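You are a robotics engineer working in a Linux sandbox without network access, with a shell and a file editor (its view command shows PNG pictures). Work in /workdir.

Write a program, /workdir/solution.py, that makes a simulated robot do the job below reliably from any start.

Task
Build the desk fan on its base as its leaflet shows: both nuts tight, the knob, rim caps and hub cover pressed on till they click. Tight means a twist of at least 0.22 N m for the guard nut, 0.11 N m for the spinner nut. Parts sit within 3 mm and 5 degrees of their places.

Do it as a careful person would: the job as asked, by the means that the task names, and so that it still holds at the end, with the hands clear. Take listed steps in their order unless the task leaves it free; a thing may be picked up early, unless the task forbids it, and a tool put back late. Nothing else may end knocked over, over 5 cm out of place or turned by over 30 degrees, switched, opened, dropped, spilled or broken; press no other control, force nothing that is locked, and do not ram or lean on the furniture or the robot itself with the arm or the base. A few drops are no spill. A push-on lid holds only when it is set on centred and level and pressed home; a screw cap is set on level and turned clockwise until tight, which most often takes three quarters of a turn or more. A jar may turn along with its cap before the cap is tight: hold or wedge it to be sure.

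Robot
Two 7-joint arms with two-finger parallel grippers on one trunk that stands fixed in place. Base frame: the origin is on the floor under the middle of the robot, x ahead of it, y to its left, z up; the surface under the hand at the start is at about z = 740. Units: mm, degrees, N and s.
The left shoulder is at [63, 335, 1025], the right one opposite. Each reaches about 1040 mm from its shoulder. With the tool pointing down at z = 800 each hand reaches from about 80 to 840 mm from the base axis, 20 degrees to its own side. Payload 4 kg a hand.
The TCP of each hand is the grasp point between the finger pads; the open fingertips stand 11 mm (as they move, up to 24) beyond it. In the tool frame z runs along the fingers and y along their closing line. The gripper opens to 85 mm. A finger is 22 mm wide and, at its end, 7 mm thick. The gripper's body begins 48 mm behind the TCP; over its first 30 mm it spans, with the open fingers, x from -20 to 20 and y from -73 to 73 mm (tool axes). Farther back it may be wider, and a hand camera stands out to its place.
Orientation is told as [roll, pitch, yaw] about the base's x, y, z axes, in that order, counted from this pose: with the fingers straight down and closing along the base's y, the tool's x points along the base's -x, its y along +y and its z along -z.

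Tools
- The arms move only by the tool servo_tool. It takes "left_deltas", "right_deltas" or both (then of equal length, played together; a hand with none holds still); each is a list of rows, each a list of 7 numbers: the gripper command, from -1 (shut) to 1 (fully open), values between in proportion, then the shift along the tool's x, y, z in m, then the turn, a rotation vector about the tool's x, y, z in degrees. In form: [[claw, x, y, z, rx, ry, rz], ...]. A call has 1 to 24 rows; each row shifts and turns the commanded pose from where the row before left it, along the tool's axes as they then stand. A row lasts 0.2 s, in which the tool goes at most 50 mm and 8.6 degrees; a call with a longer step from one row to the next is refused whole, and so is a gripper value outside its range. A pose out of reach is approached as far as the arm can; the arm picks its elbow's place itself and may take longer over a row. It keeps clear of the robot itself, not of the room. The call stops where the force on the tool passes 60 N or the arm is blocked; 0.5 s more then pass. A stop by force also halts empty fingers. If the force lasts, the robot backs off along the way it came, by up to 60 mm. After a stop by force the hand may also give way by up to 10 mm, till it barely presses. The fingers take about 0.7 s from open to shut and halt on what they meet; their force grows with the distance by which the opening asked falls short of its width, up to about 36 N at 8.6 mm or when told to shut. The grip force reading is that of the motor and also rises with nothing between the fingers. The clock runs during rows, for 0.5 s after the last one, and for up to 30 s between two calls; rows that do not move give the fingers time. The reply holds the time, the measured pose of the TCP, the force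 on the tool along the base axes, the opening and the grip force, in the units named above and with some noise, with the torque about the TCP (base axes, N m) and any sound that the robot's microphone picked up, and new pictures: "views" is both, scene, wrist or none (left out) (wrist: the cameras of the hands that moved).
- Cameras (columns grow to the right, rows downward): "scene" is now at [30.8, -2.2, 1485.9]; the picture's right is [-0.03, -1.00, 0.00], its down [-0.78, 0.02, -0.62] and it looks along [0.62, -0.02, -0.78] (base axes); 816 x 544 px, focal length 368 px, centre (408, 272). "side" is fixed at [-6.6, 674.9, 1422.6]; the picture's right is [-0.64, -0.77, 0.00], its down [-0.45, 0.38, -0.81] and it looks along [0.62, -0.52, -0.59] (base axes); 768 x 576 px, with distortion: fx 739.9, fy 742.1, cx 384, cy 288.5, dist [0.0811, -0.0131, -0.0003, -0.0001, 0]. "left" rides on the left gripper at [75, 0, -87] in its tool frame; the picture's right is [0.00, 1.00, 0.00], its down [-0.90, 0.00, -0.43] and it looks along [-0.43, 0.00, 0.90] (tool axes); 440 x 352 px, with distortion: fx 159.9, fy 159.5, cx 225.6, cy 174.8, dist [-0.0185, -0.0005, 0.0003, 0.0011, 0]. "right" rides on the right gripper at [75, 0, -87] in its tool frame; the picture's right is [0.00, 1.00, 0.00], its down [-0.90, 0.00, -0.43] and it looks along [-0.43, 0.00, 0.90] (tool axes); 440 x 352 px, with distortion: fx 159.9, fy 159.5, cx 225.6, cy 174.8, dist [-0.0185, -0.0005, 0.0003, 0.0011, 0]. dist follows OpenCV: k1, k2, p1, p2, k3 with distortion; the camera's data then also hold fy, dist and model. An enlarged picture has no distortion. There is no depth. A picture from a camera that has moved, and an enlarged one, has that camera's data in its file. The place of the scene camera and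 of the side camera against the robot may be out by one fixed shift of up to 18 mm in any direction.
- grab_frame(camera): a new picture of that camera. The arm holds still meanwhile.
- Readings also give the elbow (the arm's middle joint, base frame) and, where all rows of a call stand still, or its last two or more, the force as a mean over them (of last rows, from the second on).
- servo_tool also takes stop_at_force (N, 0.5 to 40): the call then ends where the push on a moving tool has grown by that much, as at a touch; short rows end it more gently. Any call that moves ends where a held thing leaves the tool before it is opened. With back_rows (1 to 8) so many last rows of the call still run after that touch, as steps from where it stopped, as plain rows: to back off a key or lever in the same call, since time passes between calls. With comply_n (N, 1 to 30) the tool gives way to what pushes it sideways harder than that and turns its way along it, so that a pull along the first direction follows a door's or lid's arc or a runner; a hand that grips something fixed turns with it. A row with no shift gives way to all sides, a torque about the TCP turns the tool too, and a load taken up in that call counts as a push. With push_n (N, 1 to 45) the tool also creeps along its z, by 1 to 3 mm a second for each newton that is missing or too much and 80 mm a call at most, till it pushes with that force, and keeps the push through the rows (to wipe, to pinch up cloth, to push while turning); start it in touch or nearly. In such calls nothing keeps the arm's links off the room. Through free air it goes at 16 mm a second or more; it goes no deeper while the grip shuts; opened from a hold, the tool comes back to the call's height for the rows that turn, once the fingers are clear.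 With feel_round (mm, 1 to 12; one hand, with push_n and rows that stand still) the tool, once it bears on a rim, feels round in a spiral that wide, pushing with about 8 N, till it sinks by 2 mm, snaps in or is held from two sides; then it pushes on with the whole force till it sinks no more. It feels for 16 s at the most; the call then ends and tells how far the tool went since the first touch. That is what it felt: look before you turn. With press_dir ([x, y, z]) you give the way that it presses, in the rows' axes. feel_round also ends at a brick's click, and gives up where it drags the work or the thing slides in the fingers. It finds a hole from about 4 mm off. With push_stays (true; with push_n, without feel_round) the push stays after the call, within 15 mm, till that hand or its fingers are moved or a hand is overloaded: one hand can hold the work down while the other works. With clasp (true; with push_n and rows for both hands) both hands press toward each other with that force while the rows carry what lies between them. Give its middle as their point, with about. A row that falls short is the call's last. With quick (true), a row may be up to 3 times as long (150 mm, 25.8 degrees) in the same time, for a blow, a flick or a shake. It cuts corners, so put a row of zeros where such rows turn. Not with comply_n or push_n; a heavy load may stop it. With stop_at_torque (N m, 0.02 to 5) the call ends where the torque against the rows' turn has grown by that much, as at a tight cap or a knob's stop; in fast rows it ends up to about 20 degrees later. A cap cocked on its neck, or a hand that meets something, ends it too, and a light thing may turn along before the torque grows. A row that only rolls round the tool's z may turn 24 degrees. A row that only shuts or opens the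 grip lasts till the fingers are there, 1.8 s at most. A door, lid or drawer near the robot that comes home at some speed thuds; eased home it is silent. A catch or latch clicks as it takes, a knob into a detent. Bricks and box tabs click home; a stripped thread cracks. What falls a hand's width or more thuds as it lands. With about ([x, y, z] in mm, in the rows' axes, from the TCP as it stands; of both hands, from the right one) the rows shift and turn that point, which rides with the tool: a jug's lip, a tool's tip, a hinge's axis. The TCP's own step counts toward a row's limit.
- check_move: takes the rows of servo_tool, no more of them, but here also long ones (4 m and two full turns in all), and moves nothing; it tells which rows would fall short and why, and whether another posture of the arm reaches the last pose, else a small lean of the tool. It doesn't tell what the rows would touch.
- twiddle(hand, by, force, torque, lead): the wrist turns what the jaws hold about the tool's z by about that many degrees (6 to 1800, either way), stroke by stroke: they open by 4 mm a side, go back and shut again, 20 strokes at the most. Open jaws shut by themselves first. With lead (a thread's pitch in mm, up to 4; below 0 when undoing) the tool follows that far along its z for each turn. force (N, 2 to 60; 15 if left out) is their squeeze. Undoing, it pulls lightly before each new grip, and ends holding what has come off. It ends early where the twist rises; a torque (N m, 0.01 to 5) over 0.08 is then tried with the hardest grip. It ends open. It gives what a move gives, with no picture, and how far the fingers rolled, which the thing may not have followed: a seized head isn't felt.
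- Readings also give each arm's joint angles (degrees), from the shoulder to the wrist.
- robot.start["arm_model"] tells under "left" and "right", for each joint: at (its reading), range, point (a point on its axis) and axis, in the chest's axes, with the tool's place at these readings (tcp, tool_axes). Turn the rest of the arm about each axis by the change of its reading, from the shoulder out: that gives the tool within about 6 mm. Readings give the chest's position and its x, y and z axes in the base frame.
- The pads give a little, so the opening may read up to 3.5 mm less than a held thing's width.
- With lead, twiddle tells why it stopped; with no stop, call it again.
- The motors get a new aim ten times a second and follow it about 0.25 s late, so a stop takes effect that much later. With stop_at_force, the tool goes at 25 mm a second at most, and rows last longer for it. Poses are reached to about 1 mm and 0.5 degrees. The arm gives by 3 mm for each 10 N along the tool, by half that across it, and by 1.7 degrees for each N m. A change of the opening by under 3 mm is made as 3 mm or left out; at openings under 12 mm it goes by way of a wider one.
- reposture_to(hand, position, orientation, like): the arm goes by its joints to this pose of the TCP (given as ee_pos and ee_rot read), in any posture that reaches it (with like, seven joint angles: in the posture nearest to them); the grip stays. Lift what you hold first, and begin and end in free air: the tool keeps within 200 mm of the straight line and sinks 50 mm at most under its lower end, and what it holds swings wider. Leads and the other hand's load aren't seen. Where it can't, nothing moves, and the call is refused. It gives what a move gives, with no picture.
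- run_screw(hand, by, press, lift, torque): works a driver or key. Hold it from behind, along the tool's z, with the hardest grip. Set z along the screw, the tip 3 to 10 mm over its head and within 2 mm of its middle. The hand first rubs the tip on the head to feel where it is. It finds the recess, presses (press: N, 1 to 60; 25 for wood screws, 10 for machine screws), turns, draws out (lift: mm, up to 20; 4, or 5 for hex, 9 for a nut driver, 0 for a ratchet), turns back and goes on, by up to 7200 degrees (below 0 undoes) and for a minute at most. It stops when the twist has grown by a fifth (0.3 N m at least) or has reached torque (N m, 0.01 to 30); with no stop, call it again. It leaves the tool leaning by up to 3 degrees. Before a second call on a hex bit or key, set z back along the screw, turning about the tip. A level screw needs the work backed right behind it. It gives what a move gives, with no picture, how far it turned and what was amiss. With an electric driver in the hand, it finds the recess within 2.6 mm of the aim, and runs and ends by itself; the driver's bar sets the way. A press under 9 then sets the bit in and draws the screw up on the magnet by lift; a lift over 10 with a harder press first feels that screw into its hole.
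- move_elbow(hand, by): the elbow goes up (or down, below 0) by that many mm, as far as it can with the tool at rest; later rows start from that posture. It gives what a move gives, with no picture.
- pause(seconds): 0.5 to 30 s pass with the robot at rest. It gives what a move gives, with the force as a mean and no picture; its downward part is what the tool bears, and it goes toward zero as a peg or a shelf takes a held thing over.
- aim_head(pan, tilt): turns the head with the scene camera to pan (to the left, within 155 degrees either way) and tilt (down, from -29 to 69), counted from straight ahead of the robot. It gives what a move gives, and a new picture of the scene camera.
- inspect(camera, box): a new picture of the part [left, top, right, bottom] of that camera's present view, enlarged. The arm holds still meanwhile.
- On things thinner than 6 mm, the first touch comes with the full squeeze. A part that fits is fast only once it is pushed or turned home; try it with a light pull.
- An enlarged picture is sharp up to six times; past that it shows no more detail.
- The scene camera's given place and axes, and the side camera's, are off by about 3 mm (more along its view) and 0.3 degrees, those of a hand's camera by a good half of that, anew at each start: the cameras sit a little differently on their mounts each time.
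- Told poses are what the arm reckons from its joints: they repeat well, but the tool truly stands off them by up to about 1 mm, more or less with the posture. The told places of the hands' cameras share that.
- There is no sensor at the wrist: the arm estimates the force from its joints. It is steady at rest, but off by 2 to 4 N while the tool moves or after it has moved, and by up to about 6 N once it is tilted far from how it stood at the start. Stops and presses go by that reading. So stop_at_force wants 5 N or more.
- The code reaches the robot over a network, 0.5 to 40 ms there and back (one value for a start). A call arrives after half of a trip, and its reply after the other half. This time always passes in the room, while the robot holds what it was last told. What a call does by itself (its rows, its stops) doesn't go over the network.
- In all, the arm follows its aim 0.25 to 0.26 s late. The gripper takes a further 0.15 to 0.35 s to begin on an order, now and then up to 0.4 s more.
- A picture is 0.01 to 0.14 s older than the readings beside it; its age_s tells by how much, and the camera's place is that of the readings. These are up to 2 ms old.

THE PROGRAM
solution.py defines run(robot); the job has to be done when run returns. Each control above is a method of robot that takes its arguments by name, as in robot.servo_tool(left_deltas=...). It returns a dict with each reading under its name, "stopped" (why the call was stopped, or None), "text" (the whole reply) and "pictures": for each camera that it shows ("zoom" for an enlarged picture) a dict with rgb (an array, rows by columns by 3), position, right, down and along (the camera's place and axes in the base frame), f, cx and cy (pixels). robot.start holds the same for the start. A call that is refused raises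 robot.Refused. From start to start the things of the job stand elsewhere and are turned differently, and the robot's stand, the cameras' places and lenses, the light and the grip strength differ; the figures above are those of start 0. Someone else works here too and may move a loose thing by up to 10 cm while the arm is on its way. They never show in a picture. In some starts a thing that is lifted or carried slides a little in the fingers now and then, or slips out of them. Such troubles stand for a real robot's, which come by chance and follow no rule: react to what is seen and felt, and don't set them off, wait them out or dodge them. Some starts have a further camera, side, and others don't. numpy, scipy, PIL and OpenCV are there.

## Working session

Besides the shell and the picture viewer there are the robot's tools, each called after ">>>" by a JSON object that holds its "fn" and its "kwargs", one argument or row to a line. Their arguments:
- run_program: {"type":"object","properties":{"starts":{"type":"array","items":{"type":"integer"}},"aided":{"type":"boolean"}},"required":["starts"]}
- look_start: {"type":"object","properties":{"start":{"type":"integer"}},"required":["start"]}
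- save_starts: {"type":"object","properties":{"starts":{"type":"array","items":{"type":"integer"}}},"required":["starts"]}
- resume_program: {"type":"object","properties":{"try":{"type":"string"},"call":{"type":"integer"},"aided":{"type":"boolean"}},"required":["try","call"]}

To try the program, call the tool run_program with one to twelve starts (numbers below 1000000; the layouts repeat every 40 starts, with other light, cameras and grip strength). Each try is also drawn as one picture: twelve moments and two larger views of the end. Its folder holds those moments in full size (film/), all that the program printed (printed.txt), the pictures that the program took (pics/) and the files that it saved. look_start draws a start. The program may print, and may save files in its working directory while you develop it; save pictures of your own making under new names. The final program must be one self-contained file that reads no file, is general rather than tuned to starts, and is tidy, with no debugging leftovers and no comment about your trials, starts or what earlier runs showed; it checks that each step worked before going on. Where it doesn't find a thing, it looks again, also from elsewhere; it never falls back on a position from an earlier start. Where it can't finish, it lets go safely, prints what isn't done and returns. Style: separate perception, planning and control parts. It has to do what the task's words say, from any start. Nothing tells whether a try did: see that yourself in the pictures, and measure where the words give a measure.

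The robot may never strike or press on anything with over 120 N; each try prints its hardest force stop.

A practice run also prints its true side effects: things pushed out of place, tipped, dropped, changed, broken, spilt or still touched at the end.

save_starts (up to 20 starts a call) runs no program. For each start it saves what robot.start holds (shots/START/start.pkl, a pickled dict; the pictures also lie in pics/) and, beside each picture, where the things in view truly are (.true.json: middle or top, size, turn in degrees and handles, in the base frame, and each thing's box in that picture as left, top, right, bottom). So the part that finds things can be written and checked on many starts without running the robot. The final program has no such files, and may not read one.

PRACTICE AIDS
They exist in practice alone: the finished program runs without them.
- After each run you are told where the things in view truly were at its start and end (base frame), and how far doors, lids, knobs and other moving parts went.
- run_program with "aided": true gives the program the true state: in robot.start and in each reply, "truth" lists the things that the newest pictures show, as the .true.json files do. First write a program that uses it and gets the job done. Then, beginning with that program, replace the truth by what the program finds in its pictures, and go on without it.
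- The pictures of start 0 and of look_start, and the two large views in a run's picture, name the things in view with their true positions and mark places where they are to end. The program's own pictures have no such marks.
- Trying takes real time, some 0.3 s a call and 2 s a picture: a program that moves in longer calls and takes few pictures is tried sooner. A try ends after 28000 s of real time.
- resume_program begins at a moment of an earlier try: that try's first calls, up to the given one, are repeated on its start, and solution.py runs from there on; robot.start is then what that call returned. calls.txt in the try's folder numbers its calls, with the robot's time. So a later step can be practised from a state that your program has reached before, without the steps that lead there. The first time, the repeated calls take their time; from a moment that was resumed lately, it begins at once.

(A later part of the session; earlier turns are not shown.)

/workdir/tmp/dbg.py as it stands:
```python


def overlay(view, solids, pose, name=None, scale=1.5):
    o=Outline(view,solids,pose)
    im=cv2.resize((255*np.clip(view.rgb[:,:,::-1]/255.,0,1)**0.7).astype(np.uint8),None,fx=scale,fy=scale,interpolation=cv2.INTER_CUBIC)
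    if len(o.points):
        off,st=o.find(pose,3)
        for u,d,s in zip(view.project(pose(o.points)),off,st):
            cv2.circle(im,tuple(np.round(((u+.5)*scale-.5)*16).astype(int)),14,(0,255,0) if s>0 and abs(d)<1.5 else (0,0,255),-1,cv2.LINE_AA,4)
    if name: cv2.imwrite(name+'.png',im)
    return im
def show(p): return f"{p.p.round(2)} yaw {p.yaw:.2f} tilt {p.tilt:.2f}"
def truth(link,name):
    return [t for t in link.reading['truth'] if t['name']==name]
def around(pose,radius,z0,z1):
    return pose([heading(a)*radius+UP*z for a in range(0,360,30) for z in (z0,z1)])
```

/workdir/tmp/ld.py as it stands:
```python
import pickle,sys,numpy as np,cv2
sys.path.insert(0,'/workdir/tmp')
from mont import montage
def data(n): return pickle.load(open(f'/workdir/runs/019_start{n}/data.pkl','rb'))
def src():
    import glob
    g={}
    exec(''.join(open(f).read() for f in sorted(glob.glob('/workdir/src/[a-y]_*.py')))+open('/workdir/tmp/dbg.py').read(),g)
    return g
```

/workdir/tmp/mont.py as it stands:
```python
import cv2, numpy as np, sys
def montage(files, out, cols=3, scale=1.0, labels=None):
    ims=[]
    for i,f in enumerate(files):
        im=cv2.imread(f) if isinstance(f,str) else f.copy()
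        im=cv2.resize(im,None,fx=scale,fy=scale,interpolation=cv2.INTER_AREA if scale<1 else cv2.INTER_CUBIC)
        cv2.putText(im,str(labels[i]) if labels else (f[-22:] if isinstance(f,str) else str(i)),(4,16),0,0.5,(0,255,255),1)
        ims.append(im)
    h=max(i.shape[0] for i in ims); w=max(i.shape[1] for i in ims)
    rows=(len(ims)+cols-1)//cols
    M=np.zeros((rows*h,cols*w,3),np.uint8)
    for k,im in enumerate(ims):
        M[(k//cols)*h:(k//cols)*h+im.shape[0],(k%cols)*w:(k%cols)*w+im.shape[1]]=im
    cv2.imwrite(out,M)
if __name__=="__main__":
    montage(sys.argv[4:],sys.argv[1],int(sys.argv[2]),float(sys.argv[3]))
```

View /workdir/tmp/m.png

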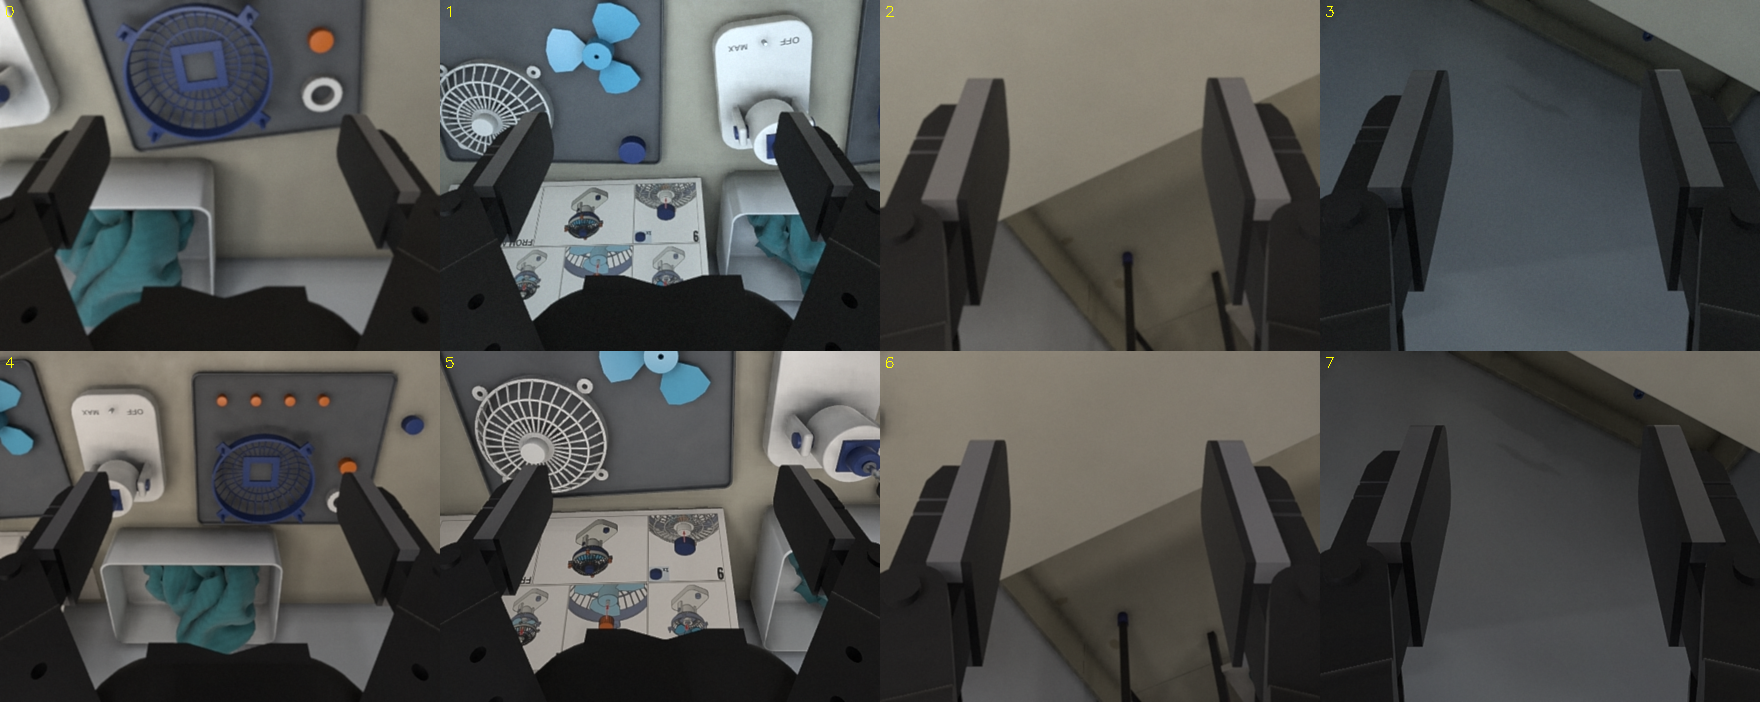

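View /workdir/tmp/m2.png

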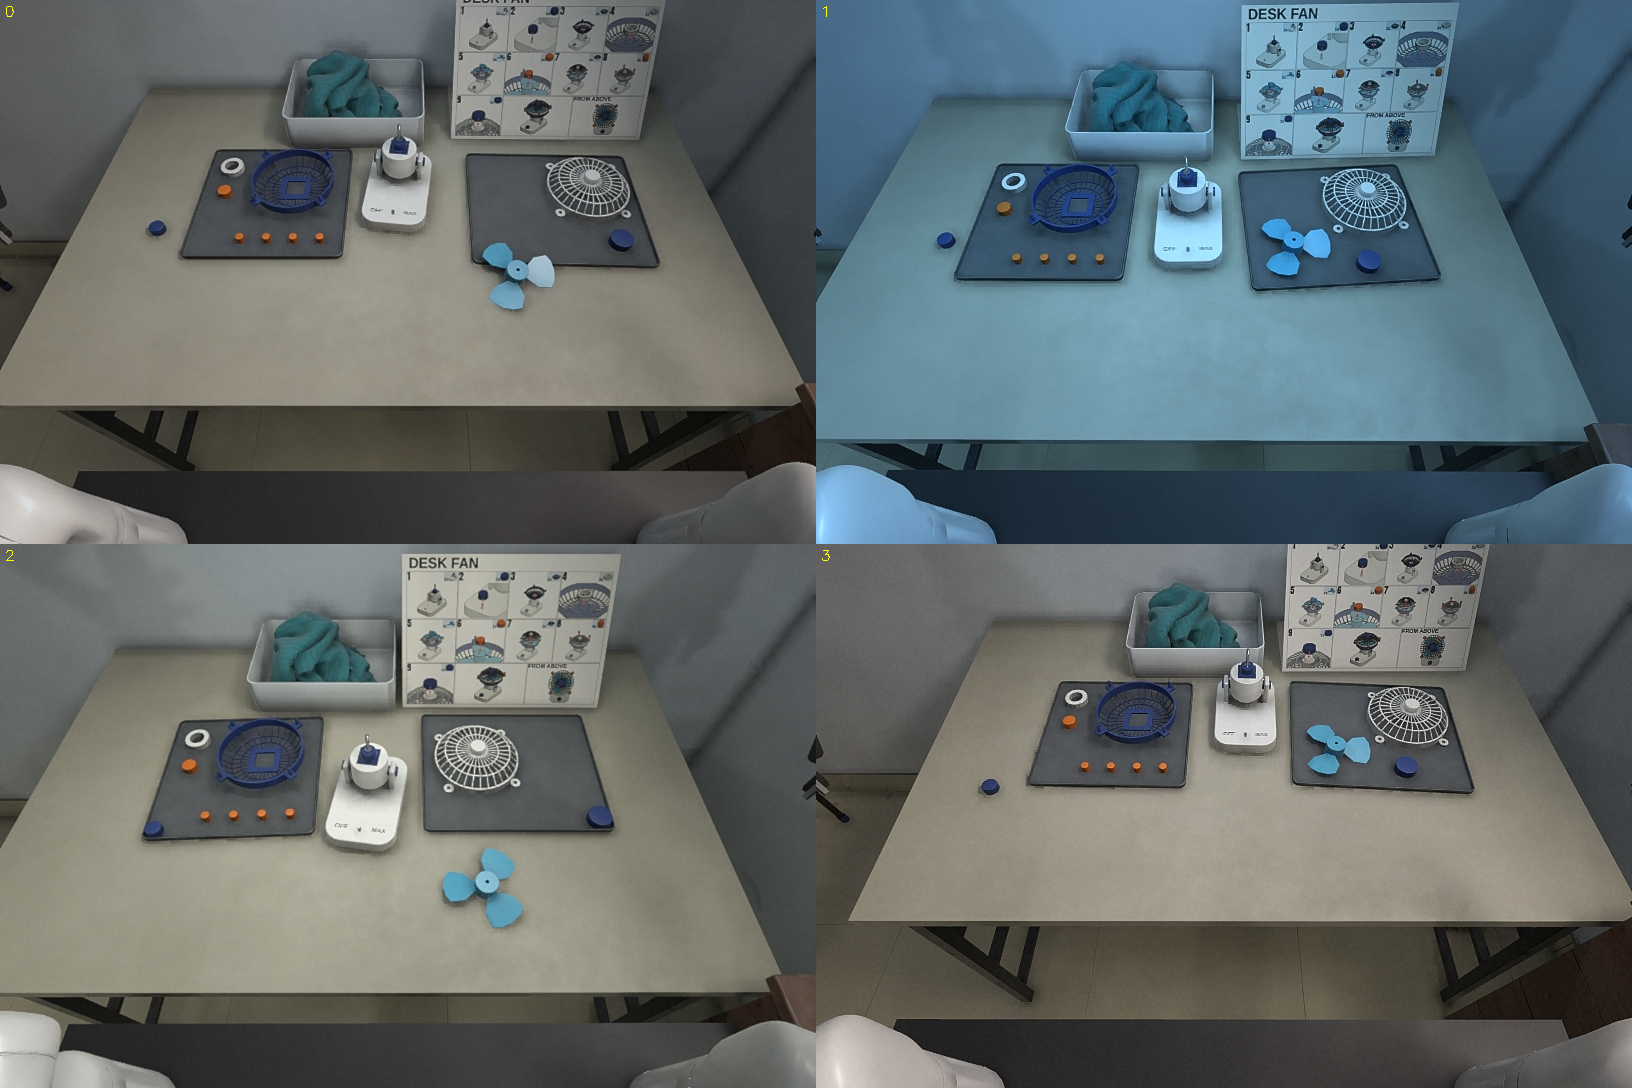

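```bash
cd /workdir && cat >> tmp/ld.py <<'EOF'
import json,glob
def pics(run):
    out=[]
    for f in sorted(glob.glob(f'/workdir/runs/{run}/pics/*_zoom.json')):
        j=json.load(open(f)); out.append((f,j))
    return out
def load(f):
    j=json.load(open(f)); j=dict(j); j['rgb']=cv2.imread(f.replace('.json','.png'))[:,:,::-1].copy(); return j
EOF
python3 - <<'EOF'
import sys; sys.path.insert(0,'tmp')
from ld import *
for r in ('009_start0',):
    for f,j in pics(r): print(f[-16:],np.round(j['position']),np.round(j['along'],2),round(j['f']))
print(j.keys())
EOF
cat tmp/geo.py | head -60
```

```text
cs/008_zoom.json [ 560.   38. 1031.] [ 0.4   0.15 -0.9 ] 626
cs/009_zoom.json [ 560.   38. 1031.] [ 0.4   0.15 -0.9 ] 384
cs/014_zoom.json [ 657.   -6. 1031.] [-0.15  0.4  -0.9 ] 626
cs/015_zoom.json [ 657.   -6. 1031.] [-0.15  0.4  -0.9 ] 533
cs/021_zoom.json [ 700.   90. 1033.] [-0.4  -0.15 -0.9 ] 633
cs/022_zoom.json [ 700.   90. 1033.] [-0.4  -0.15 -0.9 ] 478
cs/038_zoom.json [ 506.  -26. 1037.] [-0.16  0.4  -0.9 ] 549
cs/044_zoom.json [436. 365. 896.] [ 0.21  0.38 -0.9 ] 946
cs/050_zoom.json [437. 364. 909.] [ 0.21  0.38 -0.9 ] 946
cs/056_zoom.json [313.  -7. 924.] [ 0.36  0.2  -0.91] 946
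cs/057_zoom.json [313.  -7. 925.] [ 0.36  0.2  -0.91] 754
cs/067_zoom.json [315.  -7. 932.] [ 0.33  0.21 -0.92] 946
cs/072_zoom.json [622. 232. 961.] [-0.01  0.44 -0.9 ] 310
cs/079_zoom.json [556. 221. 939.] [-0.07  0.43 -0.9 ] 172
cs/084_zoom.json [ 411.  -41. 1042.] [-0.05  0.43 -0.9 ] 173
cs/086_zoom.json [410. -42. 997.] [-0.05  0.43 -0.9 ] 175
cs/087_zoom.json [410. -42. 997.] [-0.05  0.43 -0.9 ] 596
cs/093_zoom.json [ 410.  -41. 1034.] [-0.05  0.43 -0.9 ] 266
cs/099_zoom.json [657. 378. 895.] [ 0.    0.43 -0.9 ] 946
cs/105_zoom.json [657. 378. 908.] [ 0.    0.43 -0.9 ] 796
cs/110_zoom.json [ 479.  -33. 1020.] [ 0.    0.43 -0.9 ] 815
cs/113_zoom.json [479. -33. 965.] [ 0.01  0.43 -0.9 ] 567
dict_keys(['position', 'right', 'down', 'along', 'f', 'cx', 'cy', 'age_s'])
"""offline geometry measuring with unsigned colour edges"""
import sys; sys.path.insert(0,'/workdir/tmp')
exec(open('/workdir/src/a_head.py').read()); exec(open('/workdir/src/b_solids.py').read())
from tri import load
from mont import montage
from scipy.optimize import least_squares
class V:
    def __init__(s,path,cam='left'):
        d=load(path); s.rgb=d['rgb']; s.f=d['f']; s.c=np.array([d['cx'],d['cy']])-0.5; s.cam=cam
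        M=np.stack([d['right'],d['down'],d['along']],1); U,_,Vt=np.linalg.svd(M)
        s.told=Pose(d['position'],U@Vt); s.pose=s.told
        s.img=cv2.GaussianBlur(np.log(s.rgb.astype(np.float32)+12),(0,0),0.7)
    def project(s,P):
        q=(P-s.pose.p)@s.pose.R; return q[:,:2]/q[:,2:]*s.f+s.c
    def rays(s,uv): return unit(np.c_[(uv-s.c)/s.f,np.ones(len(uv))]@s.pose.R.T)
def allpts(v,solids,pose,spacing,counts=None):
    eye=pose.inverse()(v.pose.p); P=[];T=[]
    k=0;cn=[]
    for s in solids:
        if not s.sharp: continue
        for p,t,o,b in s.outline(eye,spacing):
            n=unit(np.cross(t,p-eye)); n*=np.sign((n*o).sum(1))[:,None]
            p=p+b*n
            if counts is not None and counts[k]!=len(p):
                return None
            cn.append(len(p));k+=1
            P.append(p);T.append(t)
    return np.concatenate(P),np.concatenate(T),eye,cn
def measure(v,solids,pose,spacing,rng,occ=None):
    P,T,eye,cn=allpts(v,solids,pose,spacing)
    d=np.linalg.norm(P-eye,axis=1); rays=(P-eye)/d[:,None]
    vis=np.min([s.hit(eye,rays) for s in solids],0)>d-3.0
    uv=v.project(pose(P)); t=unit(v.project(pose(P+0.1*T))-uv); n=np.c_[-t[:,1],t[:,0]]
    h,w=v.rgb.shape[:2]
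    vis&=(uv>rng+2).all(1)&(uv[:,0]<w-rng-3)&(uv[:,1]<h-rng-3)
    ss=np.arange(-rng-1,rng+1.01,0.25)
    q=(uv[:,None]+ss[None,:,None]*n[:,None]).astype(np.float32)
    prof=cv2.remap(v.img,q[...,0],q[...,1],cv2.INTER_CUBIC)
    prof=np.exp(prof*0.7)
    g=np.linalg.norm(prof[:,8:]-prof[:,:-8],axis=2); k=g.argmax(1)
    gm=g.max(1)/prof.mean((1,2))
    vis&=(k>0)&(k<g.shape[1]-1)&(gm>0.12)
    return vis,uv+n*ss[4:-4][k][:,None],n,cn
def fit(views,model,params,free,spacing=1.5,rngs=(8,5,3,2,2),camfree=False,cams=None):
    """model(params)-> list of (solids,pose,[view idx])"""
    params=dict(params)
    for rng in rngs:
        def setcam(p):
            for j,v in enumerate(views):
                c=[p.get(f'{v.cam}{i}',0) for i in range(6)]
                v.pose=(v.told@Pose(c[:3],turn(c[3:]))).shifted([p.get(f'_{j}_{k}',0) for k in range(3)])
        setcam(params)
        M=[]
        for j,(sol,pose,idx) in enumerate(model(params)):
            for i in idx: M.append((j,i,*measure(views[i],sol,pose,spacing,rng)))
        base=model(params)
        def res(x):
            p=dict(params); p.update(zip(free,x)); setcam(p); m=model(p); r=[]
            for j,i,vis,tgt,n,cn in M:
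                P=pts_fixed(views[i],m[j][0],m[j][1],base[j][0],spacing)
```

```bash
cd /workdir && ls -la src tmp runs | head -120 && cat mk.sh
```

```text
runs:
total 120
drwxr-xr-x 30 agent agent 4096 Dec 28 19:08 .
drwxr-xr-x  9 agent agent 4096 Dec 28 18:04 ..
drwxr-xr-x  4 agent agent 4096 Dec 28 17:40 003_start0
drwxr-xr-x  4 agent agent 4096 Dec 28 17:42 004_start0
drwxr-xr-x  4 agent agent 4096 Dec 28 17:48 005_start0
drwxr-xr-x  4 agent agent 4096 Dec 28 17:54 006_start0
drwxr-xr-x  4 agent agent 4096 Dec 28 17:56 007_start12
drwxr-xr-x  4 agent agent 4096 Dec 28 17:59 008_start0
drwxr-xr-x  4 agent agent 4096 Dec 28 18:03 009_start0
drwxr-xr-x  4 agent agent 4096 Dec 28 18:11 010_start0
drwxr-xr-x  4 agent agent 4096 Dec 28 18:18 011_start0
drwxr-xr-x  4 agent agent 4096 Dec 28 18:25 012_start0
drwxr-xr-x  4 agent agent 4096 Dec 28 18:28 013_start0
drwxr-xr-x  4 agent agent 4096 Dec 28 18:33 014_start0
drwxr-xr-x  4 agent agent 4096 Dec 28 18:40 015_start0
drwxr-xr-x  4 agent agent 4096 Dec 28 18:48 016_start0
drwxr-xr-x  4 agent agent 4096 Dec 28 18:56 017_start0
drwxr-xr-x  4 agent agent 4096 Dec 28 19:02 018_start0
drwxr-xr-x  4 agent agent 4096 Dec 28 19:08 019_start0
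drwxr-xr-x  4 agent agent 4096 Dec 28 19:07 019_start1
drwxr-xr-x  4 agent agent 4096 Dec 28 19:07 019_start10
drwxr-xr-x  4 agent agent 4096 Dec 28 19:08 019_start11
drwxr-xr-x  4 agent agent 4096 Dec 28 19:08 019_start2
drwxr-xr-x  4 agent agent 4096 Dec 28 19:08 019_start3
drwxr-xr-x  4 agent agent 4096 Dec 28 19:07 019_start4
drwxr-xr-x  4 agent agent 4096 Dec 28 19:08 019_start5
drwxr-xr-x  4 agent agent 4096 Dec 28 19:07 019_start6
drwxr-xr-x  4 agent agent 4096 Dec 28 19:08 019_start7
drwxr-xr-x  4 agent agent 4096 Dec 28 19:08 019_start8
drwxr-xr-x  4 agent agent 4096 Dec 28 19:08 019_start9

src:
total 44
drwxr-xr-x 2 agent agent  4096 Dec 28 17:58 .
drwxr-xr-x 9 agent agent  4096 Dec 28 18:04 ..
-rw-r--r-- 1 agent agent  2137 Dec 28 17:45 a_head.py
-rw-r--r-- 1 agent agent  4987 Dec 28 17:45 b_solids.py
-rw-r--r-- 1 agent agent  2900 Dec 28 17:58 c_parts.py
-rw-r--r-- 1 agent agent 10582 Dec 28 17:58 d_fit.py
-rw-r--r-- 1 agent agent  6977 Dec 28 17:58 g_control.py

tmp:
total 5668
drwxr-xr-x 2 agent agent    4096 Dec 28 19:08 .
drwxr-xr-x 9 agent agent    4096 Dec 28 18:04 ..
-rw-r--r-- 1 agent agent    1912 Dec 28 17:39 base_lib.py
-rw-r--r-- 1 agent agent     814 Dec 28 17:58 dbg.py
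-rw-r--r-- 1 agent agent     810 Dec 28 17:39 e1.py
-rw-r--r-- 1 agent agent     724 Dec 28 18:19 e10.py
-rw-r--r-- 1 agent agent    2458 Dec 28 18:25 e11.py
-rw-r--r-- 1 agent agent    1417 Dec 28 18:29 e12.py
-rw-r--r-- 1 agent agent     443 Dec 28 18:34 e13.py
-rw-r--r-- 1 agent agent    1148 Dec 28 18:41 e14.py
-rw-r--r-- 1 agent agent    2586 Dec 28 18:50 e15.py
-rw-r--r-- 1 agent agent    1827 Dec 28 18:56 e16.py
-rw-r--r-- 1 agent agent    2240 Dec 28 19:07 e17.py
-rw-r--r-- 1 agent agent    1661 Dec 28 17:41 e2.py
-rw-r--r-- 1 agent agent    1976 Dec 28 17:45 e3.py
-rw-r--r-- 1 agent agent    1619 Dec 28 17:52 e4.py
-rw-r--r-- 1 agent agent     849 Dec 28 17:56 e5.py
-rw-r--r-- 1 agent agent    1913 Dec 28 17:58 e6.py
-rw-r--r-- 1 agent agent    3145 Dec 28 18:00 e7.py
-rw-r--r-- 1 agent agent     495 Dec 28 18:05 e8.py
-rw-r--r-- 1 agent agent     819 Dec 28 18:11 e9.py
-rw-r--r-- 1 agent agent    1081 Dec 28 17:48 g1.py
-rw-r--r-- 1 agent agent    1108 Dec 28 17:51 g2.py
-rw-r--r-- 1 agent agent     915 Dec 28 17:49 g3.py
-rw-r--r-- 1 agent agent    1758 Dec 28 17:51 g4.py
-rw-r--r-- 1 agent agent    5374 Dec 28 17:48 geo.py
-rw-r--r-- 1 agent agent    1526 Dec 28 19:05 lay.py
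-rw-r--r-- 1 agent agent     653 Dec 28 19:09 ld.py
-rw-r--r-- 1 agent agent 1570954 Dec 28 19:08 m.png
-rw-r--r-- 1 agent agent 2219518 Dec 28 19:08 m2.png
-rw-r--r-- 1 agent agent     828 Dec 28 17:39 mont.py
-rw-r--r-- 1 agent agent  289771 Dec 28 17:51 o_cap.png
-rw-r--r-- 1 agent agent  310957 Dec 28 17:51 o_gn.png
-rw-r--r-- 1 agent agent  331176 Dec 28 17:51 o_hub.png
-rw-r--r-- 1 agent agent  293600 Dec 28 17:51 o_knob.png
-rw-r--r-- 1 agent agent  335707 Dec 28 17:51 o_prop.png
-rw-r--r-- 1 agent agent  308281 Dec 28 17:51 o_sn.png
-rw-r--r-- 1 agent agent    1570 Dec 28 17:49 p1.pkl
-rw-r--r-- 1 agent agent     631 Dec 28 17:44 tri.py
-rw-r--r-- 1 agent agent    3283 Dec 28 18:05 x.py
#!/bin/bash
# mk.sh [test file]: concatenates the sources into solution.py
cd /workdir; if [ -n "$1" ]; then cat src/[a-y]_*.py tmp/dbg.py "$@" > solution.py; else cat src/[a-z]_*.py > solution.py; fi
python3 -m py_compile solution.py
```

```bash
cd /workdir && cat src/a_head.py src/b_solids.py src/c_parts.py
```

```text
"""Builds the desk fan on its base, in the order of its leaflet.

Layout: geometry helpers, the shapes of the parts, perception, planning,
control, and the job itself. Lengths are in mm, angles in degrees, forces in N.
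"""
import cv2
import numpy as np
from scipy import ndimage
from scipy.spatial.transform import Rotation


# ============================================================================
# Geometry
# ============================================================================

UP = np.array([0.0, 0.0, 1.0])
FINGERS_DOWN = np.diag([-1.0, 1.0, -1.0])


def unit(v):
    v = np.asarray(v, float)
    return v / np.maximum(np.linalg.norm(v, axis=-1, keepdims=True), 1e-9)


def turn(rotvec):
    return Rotation.from_rotvec(np.asarray(rotvec, float), degrees=True).as_matrix()


def rotvec_of(matrix):
    return Rotation.from_matrix(matrix).as_rotvec(degrees=True)


def wrap(angle, period=360.0):
    return (angle + period / 2) % period - period / 2


def heading(angle):
    return np.array([np.cos(np.radians(angle)), np.sin(np.radians(angle)), 0.0])


def bearing(v):
    return float(np.degrees(np.arctan2(v[1], v[0])))


class Pose:
    """A rigid placement: rotation R, then shift p."""

    def __init__(self, p=(0, 0, 0), R=None):
        self.p = np.array(p, float)
        self.R = np.eye(3) if R is None else np.array(R, float)

    @staticmethod
    def level(p, yaw=0.0):
        return Pose(p, turn(UP * yaw))

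    def __matmul__(self, other):
        return Pose(self.p + self.R @ other.p, self.R @ other.R)

    def __call__(self, points):
        return np.asarray(points, float) @ self.R.T + self.p

    def inverse(self):
        return Pose(-self.R.T @ self.p, self.R.T)

    def shifted(self, shift):
        return Pose(self.p + shift, self.R)

    def nudged(self, step):
        """Shifted by step[:3] and turned about its own origin by step[3:]."""
        return Pose(self.p + step[:3], turn(step[3:]) @ self.R)

    @property
    def yaw(self):
        return bearing(self.R[:, 0])

    @property
    def tilt(self):
        return float(np.degrees(np.arccos(np.clip(self.R[2, 2], -1, 1))))


# ============================================================================
# Shapes. A part is a list of solids in its own frame, z up from its foot.
# A solid gives its outline (points, tangents, outward hints, edge rounding)
# and the distance at which rays enter it.
# ============================================================================

NOTHING, WHITE, NAVY, AZURE, ORANGE, STEEL, HAND = range(7)


def _slab(start, rays, low, high):
    """The stretch of each ray in which one coordinate lies between two bounds."""
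    rays = np.where(np.abs(rays) < 1e-9, 1e-9, rays)
    a, b = (low - start) / rays, (high - start) / rays
    return np.minimum(a, b), np.maximum(a, b)


def _within_radius(start, rays, radius):
    """The stretch of each ray that lies within a radius of the z axis."""
    a = np.maximum((rays[:, :2] ** 2).sum(1), 1e-12)
    b = rays[:, :2] @ start[:2]
    square = b * b - a * (start[:2] @ start[:2] - radius ** 2)
    root = np.sqrt(np.maximum(square, 0))
    return (np.where(square > 0, (-b - root) / a, np.inf),
            np.where(square > 0, (-b + root) / a, -np.inf))


def _ring(radius, spacing):
    count = int(max(12, 2 * np.pi * radius / spacing))
    angles = np.arange(count) * 2 * np.pi / count
    outward = np.stack([np.cos(angles), np.sin(angles), 0 * angles], 1)
    return outward, np.cross(UP, outward)


def _line(a, b, outward, rounding, spacing):
    count = int(max(2, np.linalg.norm(b - a) / spacing))
    points = a + np.outer((np.arange(count) + 0.5) / count, b - a)
    return points, np.tile(unit(b - a), (count, 1)), np.tile(outward, (count, 1)), rounding


class Tube:
    """An upright cylinder, with a bore if it has one."""

    def __init__(self, tone, radius, z0, z1, bore=0.0, at=(0, 0), rounding=0.0, sharp=True):
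        self.tone, self.radius, self.z0, self.z1 = tone, radius, z0, z1
        self.bore, self.rounding, self.sharp = bore, rounding, sharp
        self.at = np.array([at[0], at[1], 0.0])

    def outline(self, eye, spacing):
        b = self.rounding
        for z, side in ((self.z1 - b, 1), (self.z0 + b, -1)):
            out, along = _ring(self.radius, spacing)
            yield self.at + out * (self.radius - b) + UP * z, along, out + side * UP, b
        if self.bore:
            for z, side in ((self.z1, 1), (self.z0, -1)):
                out, along = _ring(self.bore, spacing)
                yield self.at + out * self.bore + UP * z, along, side * UP - out, 0.0
        to_eye = eye - self.at
        reach = np.hypot(*to_eye[:2])
        if reach > self.radius:
            for side in (1, -1):
                out = heading(bearing(to_eye) + side * np.degrees(np.arccos(self.radius / reach)))
                foot = self.at + out * self.radius
                yield _line(foot + UP * (self.z0 + b), foot + UP * (self.z1 - b), out, 0.0, spacing)

    def hit(self, eye, rays):
        start = eye - self.at
        z_in, z_out = _slab(start[2], rays[:, 2], self.z0, self.z1)
        r_in, r_out = _within_radius(start, rays, self.radius)
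        near, far = np.maximum(z_in, r_in), np.minimum(z_out, r_out)
        if self.bore:
            b_in, b_out = _within_radius(start, rays, self.bore)
            near = np.where((b_in < near) & (near < b_out), b_out, near)
        return np.where((near < far) & (far > 0), near, np.inf)


class Block:
    """An upright box, turned by yaw; corner is the length cut from each edge's ends."""

    def __init__(self, tone, half, z0, z1, at=(0, 0), yaw=0.0, rounding=0.0, corner=0.0,
                 sharp=True):
        self.tone, self.rounding, self.corner, self.sharp = tone, rounding, corner, sharp
        self.half = np.array([half[0], half[1], (z1 - z0) / 2])
        self.pose = Pose.level([at[0], at[1], (z0 + z1) / 2], yaw)

    def outline(self, eye, spacing):
        half = self.half - self.rounding
        for axis in (0, 1):
            along = np.eye(3)[axis] * (half[axis] - self.corner)
            for side in (1, -1):
                for level in (1, -1):
                    out = np.eye(3)[1 - axis] * side + UP * level
                    yield _line(self.pose(out * half - along), self.pose(out * half + along),
                                self.pose.R @ out, self.rounding, spacing)

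    def hit(self, eye, rays):
        near, far = _slab(self.pose.inverse()(eye), rays @ self.pose.R, -self.half, self.half)
        near, far = near.max(1), far.min(1)
        return np.where((near < far) & (far > 0), near, np.inf)


class Wire:
    """A level ring of round wire."""

    def __init__(self, tone, radius, z, gauge):
        self.tone, self.radius, self.z, self.gauge, self.sharp = tone, radius, z, gauge, True
        self.hit = Tube(tone, radius + gauge, z - gauge / 2, z + gauge / 2, radius - gauge).hit

    def outline(self, eye, spacing):
        out, along = _ring(self.radius, spacing)
        for side in (1, -1):
            yield out * self.radius + UP * self.z, along, out * side, self.gauge


class Part:
    """What is known of a part: its solids, and where the fingers take it."""

    def __init__(self, name, solids, radius, height, period=0.0):
        self.name, self.solids, self.radius, self.height = name, solids, radius, height
        self.period = period        # it looks the same after this turn; 0 for a round part


def _plug(name, tone, radius, height, bore=0.0, rounding=1.2):
    return Part(name, [Tube(tone, radius, 0, height, bore, rounding=rounding)], radius, height)


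PEG_CIRCLE = 90.0
PEG_ANGLES = (45, 135, 225, 315)
SPINDLE = np.array([105.5, 0.0, 0.0])

BASE = Part("base", [
    Block(WHITE, (97, 62), 0, 28, at=(31, 0), rounding=1.5, corner=30),
    Tube(STEEL, 3, 28, 40, at=SPINDLE, rounding=2),
    Tube(WHITE, 33, 45, 100, rounding=2),
    Block(WHITE, (15, 5), 28, 86, at=(0, 43), sharp=False),
    Block(WHITE, (15, 5), 28, 86, at=(0, -43), sharp=False),
    Block(NAVY, (9, 52), 62, 80, sharp=False),
    Block(NAVY, (18, 18), 100, 102.5, rounding=0.3),
    Tube(NAVY, 13.7, 102.5, 118, rounding=1.5),
    Tube(STEEL, 6, 118, 121),
    Tube(STEEL, 3, 121, 157, rounding=1),
], 130, 157, 360)

REAR_GUARD = Part("pegged guard", [
    Tube(NAVY, 81, 18, 36, bore=77.7), Wire(NAVY, 47, 2.3, 1), Wire(NAVY, 64, 2.3, 1),
    *[Block(NAVY, (5.75, 30), 0, 4, at=heading(a) * 24.25, yaw=a) for a in (0, 90, 180, 270)],
    *[Block(NAVY, (9, 7.8), 30, 36, at=heading(a) * 89, yaw=a, rounding=0.5) for a in PEG_ANGLES],
    *[Tube(NAVY, 2.9, 36, 51.5, at=heading(a) * PEG_CIRCLE, rounding=2) for a in PEG_ANGLES],
], 98, 52, 90)

DOME = Part("domed guard", [
    Tube(WHITE, 81, 0, 16, bore=77.7), Wire(WHITE, 40, 33, 1), Wire(WHITE, 62, 33, 1),
    Tube(WHITE, 21, 32, 34), Tube(WHITE, 14.2, 34, 47, rounding=0.5),
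    *[Tube(WHITE, 9.4, 0, 6, 3.5, heading(a) * PEG_CIRCLE, 0.5) for a in PEG_ANGLES],
], 100, 47, 90)

PROPELLER = Part("propeller", [Tube(AZURE, 18.9, 0, 26, bore=3.25, rounding=0.5)], 70, 26, 120)
KNOB = _plug("knob", NAVY, 13.9, 16)
GUARD_NUT = _plug("guard nut", WHITE, 23, 13, bore=14.4, rounding=0.5)
SPINNER = _plug("spinner nut", ORANGE, 12.9, 15)
RIM_CAP = _plug("rim cap", ORANGE, 7.5, 15.3)
HUB_COVER = _plug("hub cover", NAVY, 20.9, 17.2)


def fingertip(opening):
    """How far the fingertips stand beyond the TCP."""
    return float(np.sqrt(57.0 ** 2 - ((opening - 11) / 2) ** 2) - 32.3)


def hand_solids(opening):
    """The gripper in the tool frame, a little oversize."""
    tip, half = fingertip(opening), opening / 2
    solids = [Block(HAND, (22, 45), -90, -44, sharp=False)]
    for side in (1, -1):
        solids += [
            Block(HAND, (12, 6), tip - 38, tip + 0.7, at=(0, side * (half + 5.3)), sharp=False),
            Block(HAND, (15, 12), tip - 45, tip - 14, at=(0, side * (half + 15)), sharp=False),
            Block(HAND, (21, 35), -80, tip - 40, at=(0, side * (half + 33)), sharp=False)]
    return solids
```

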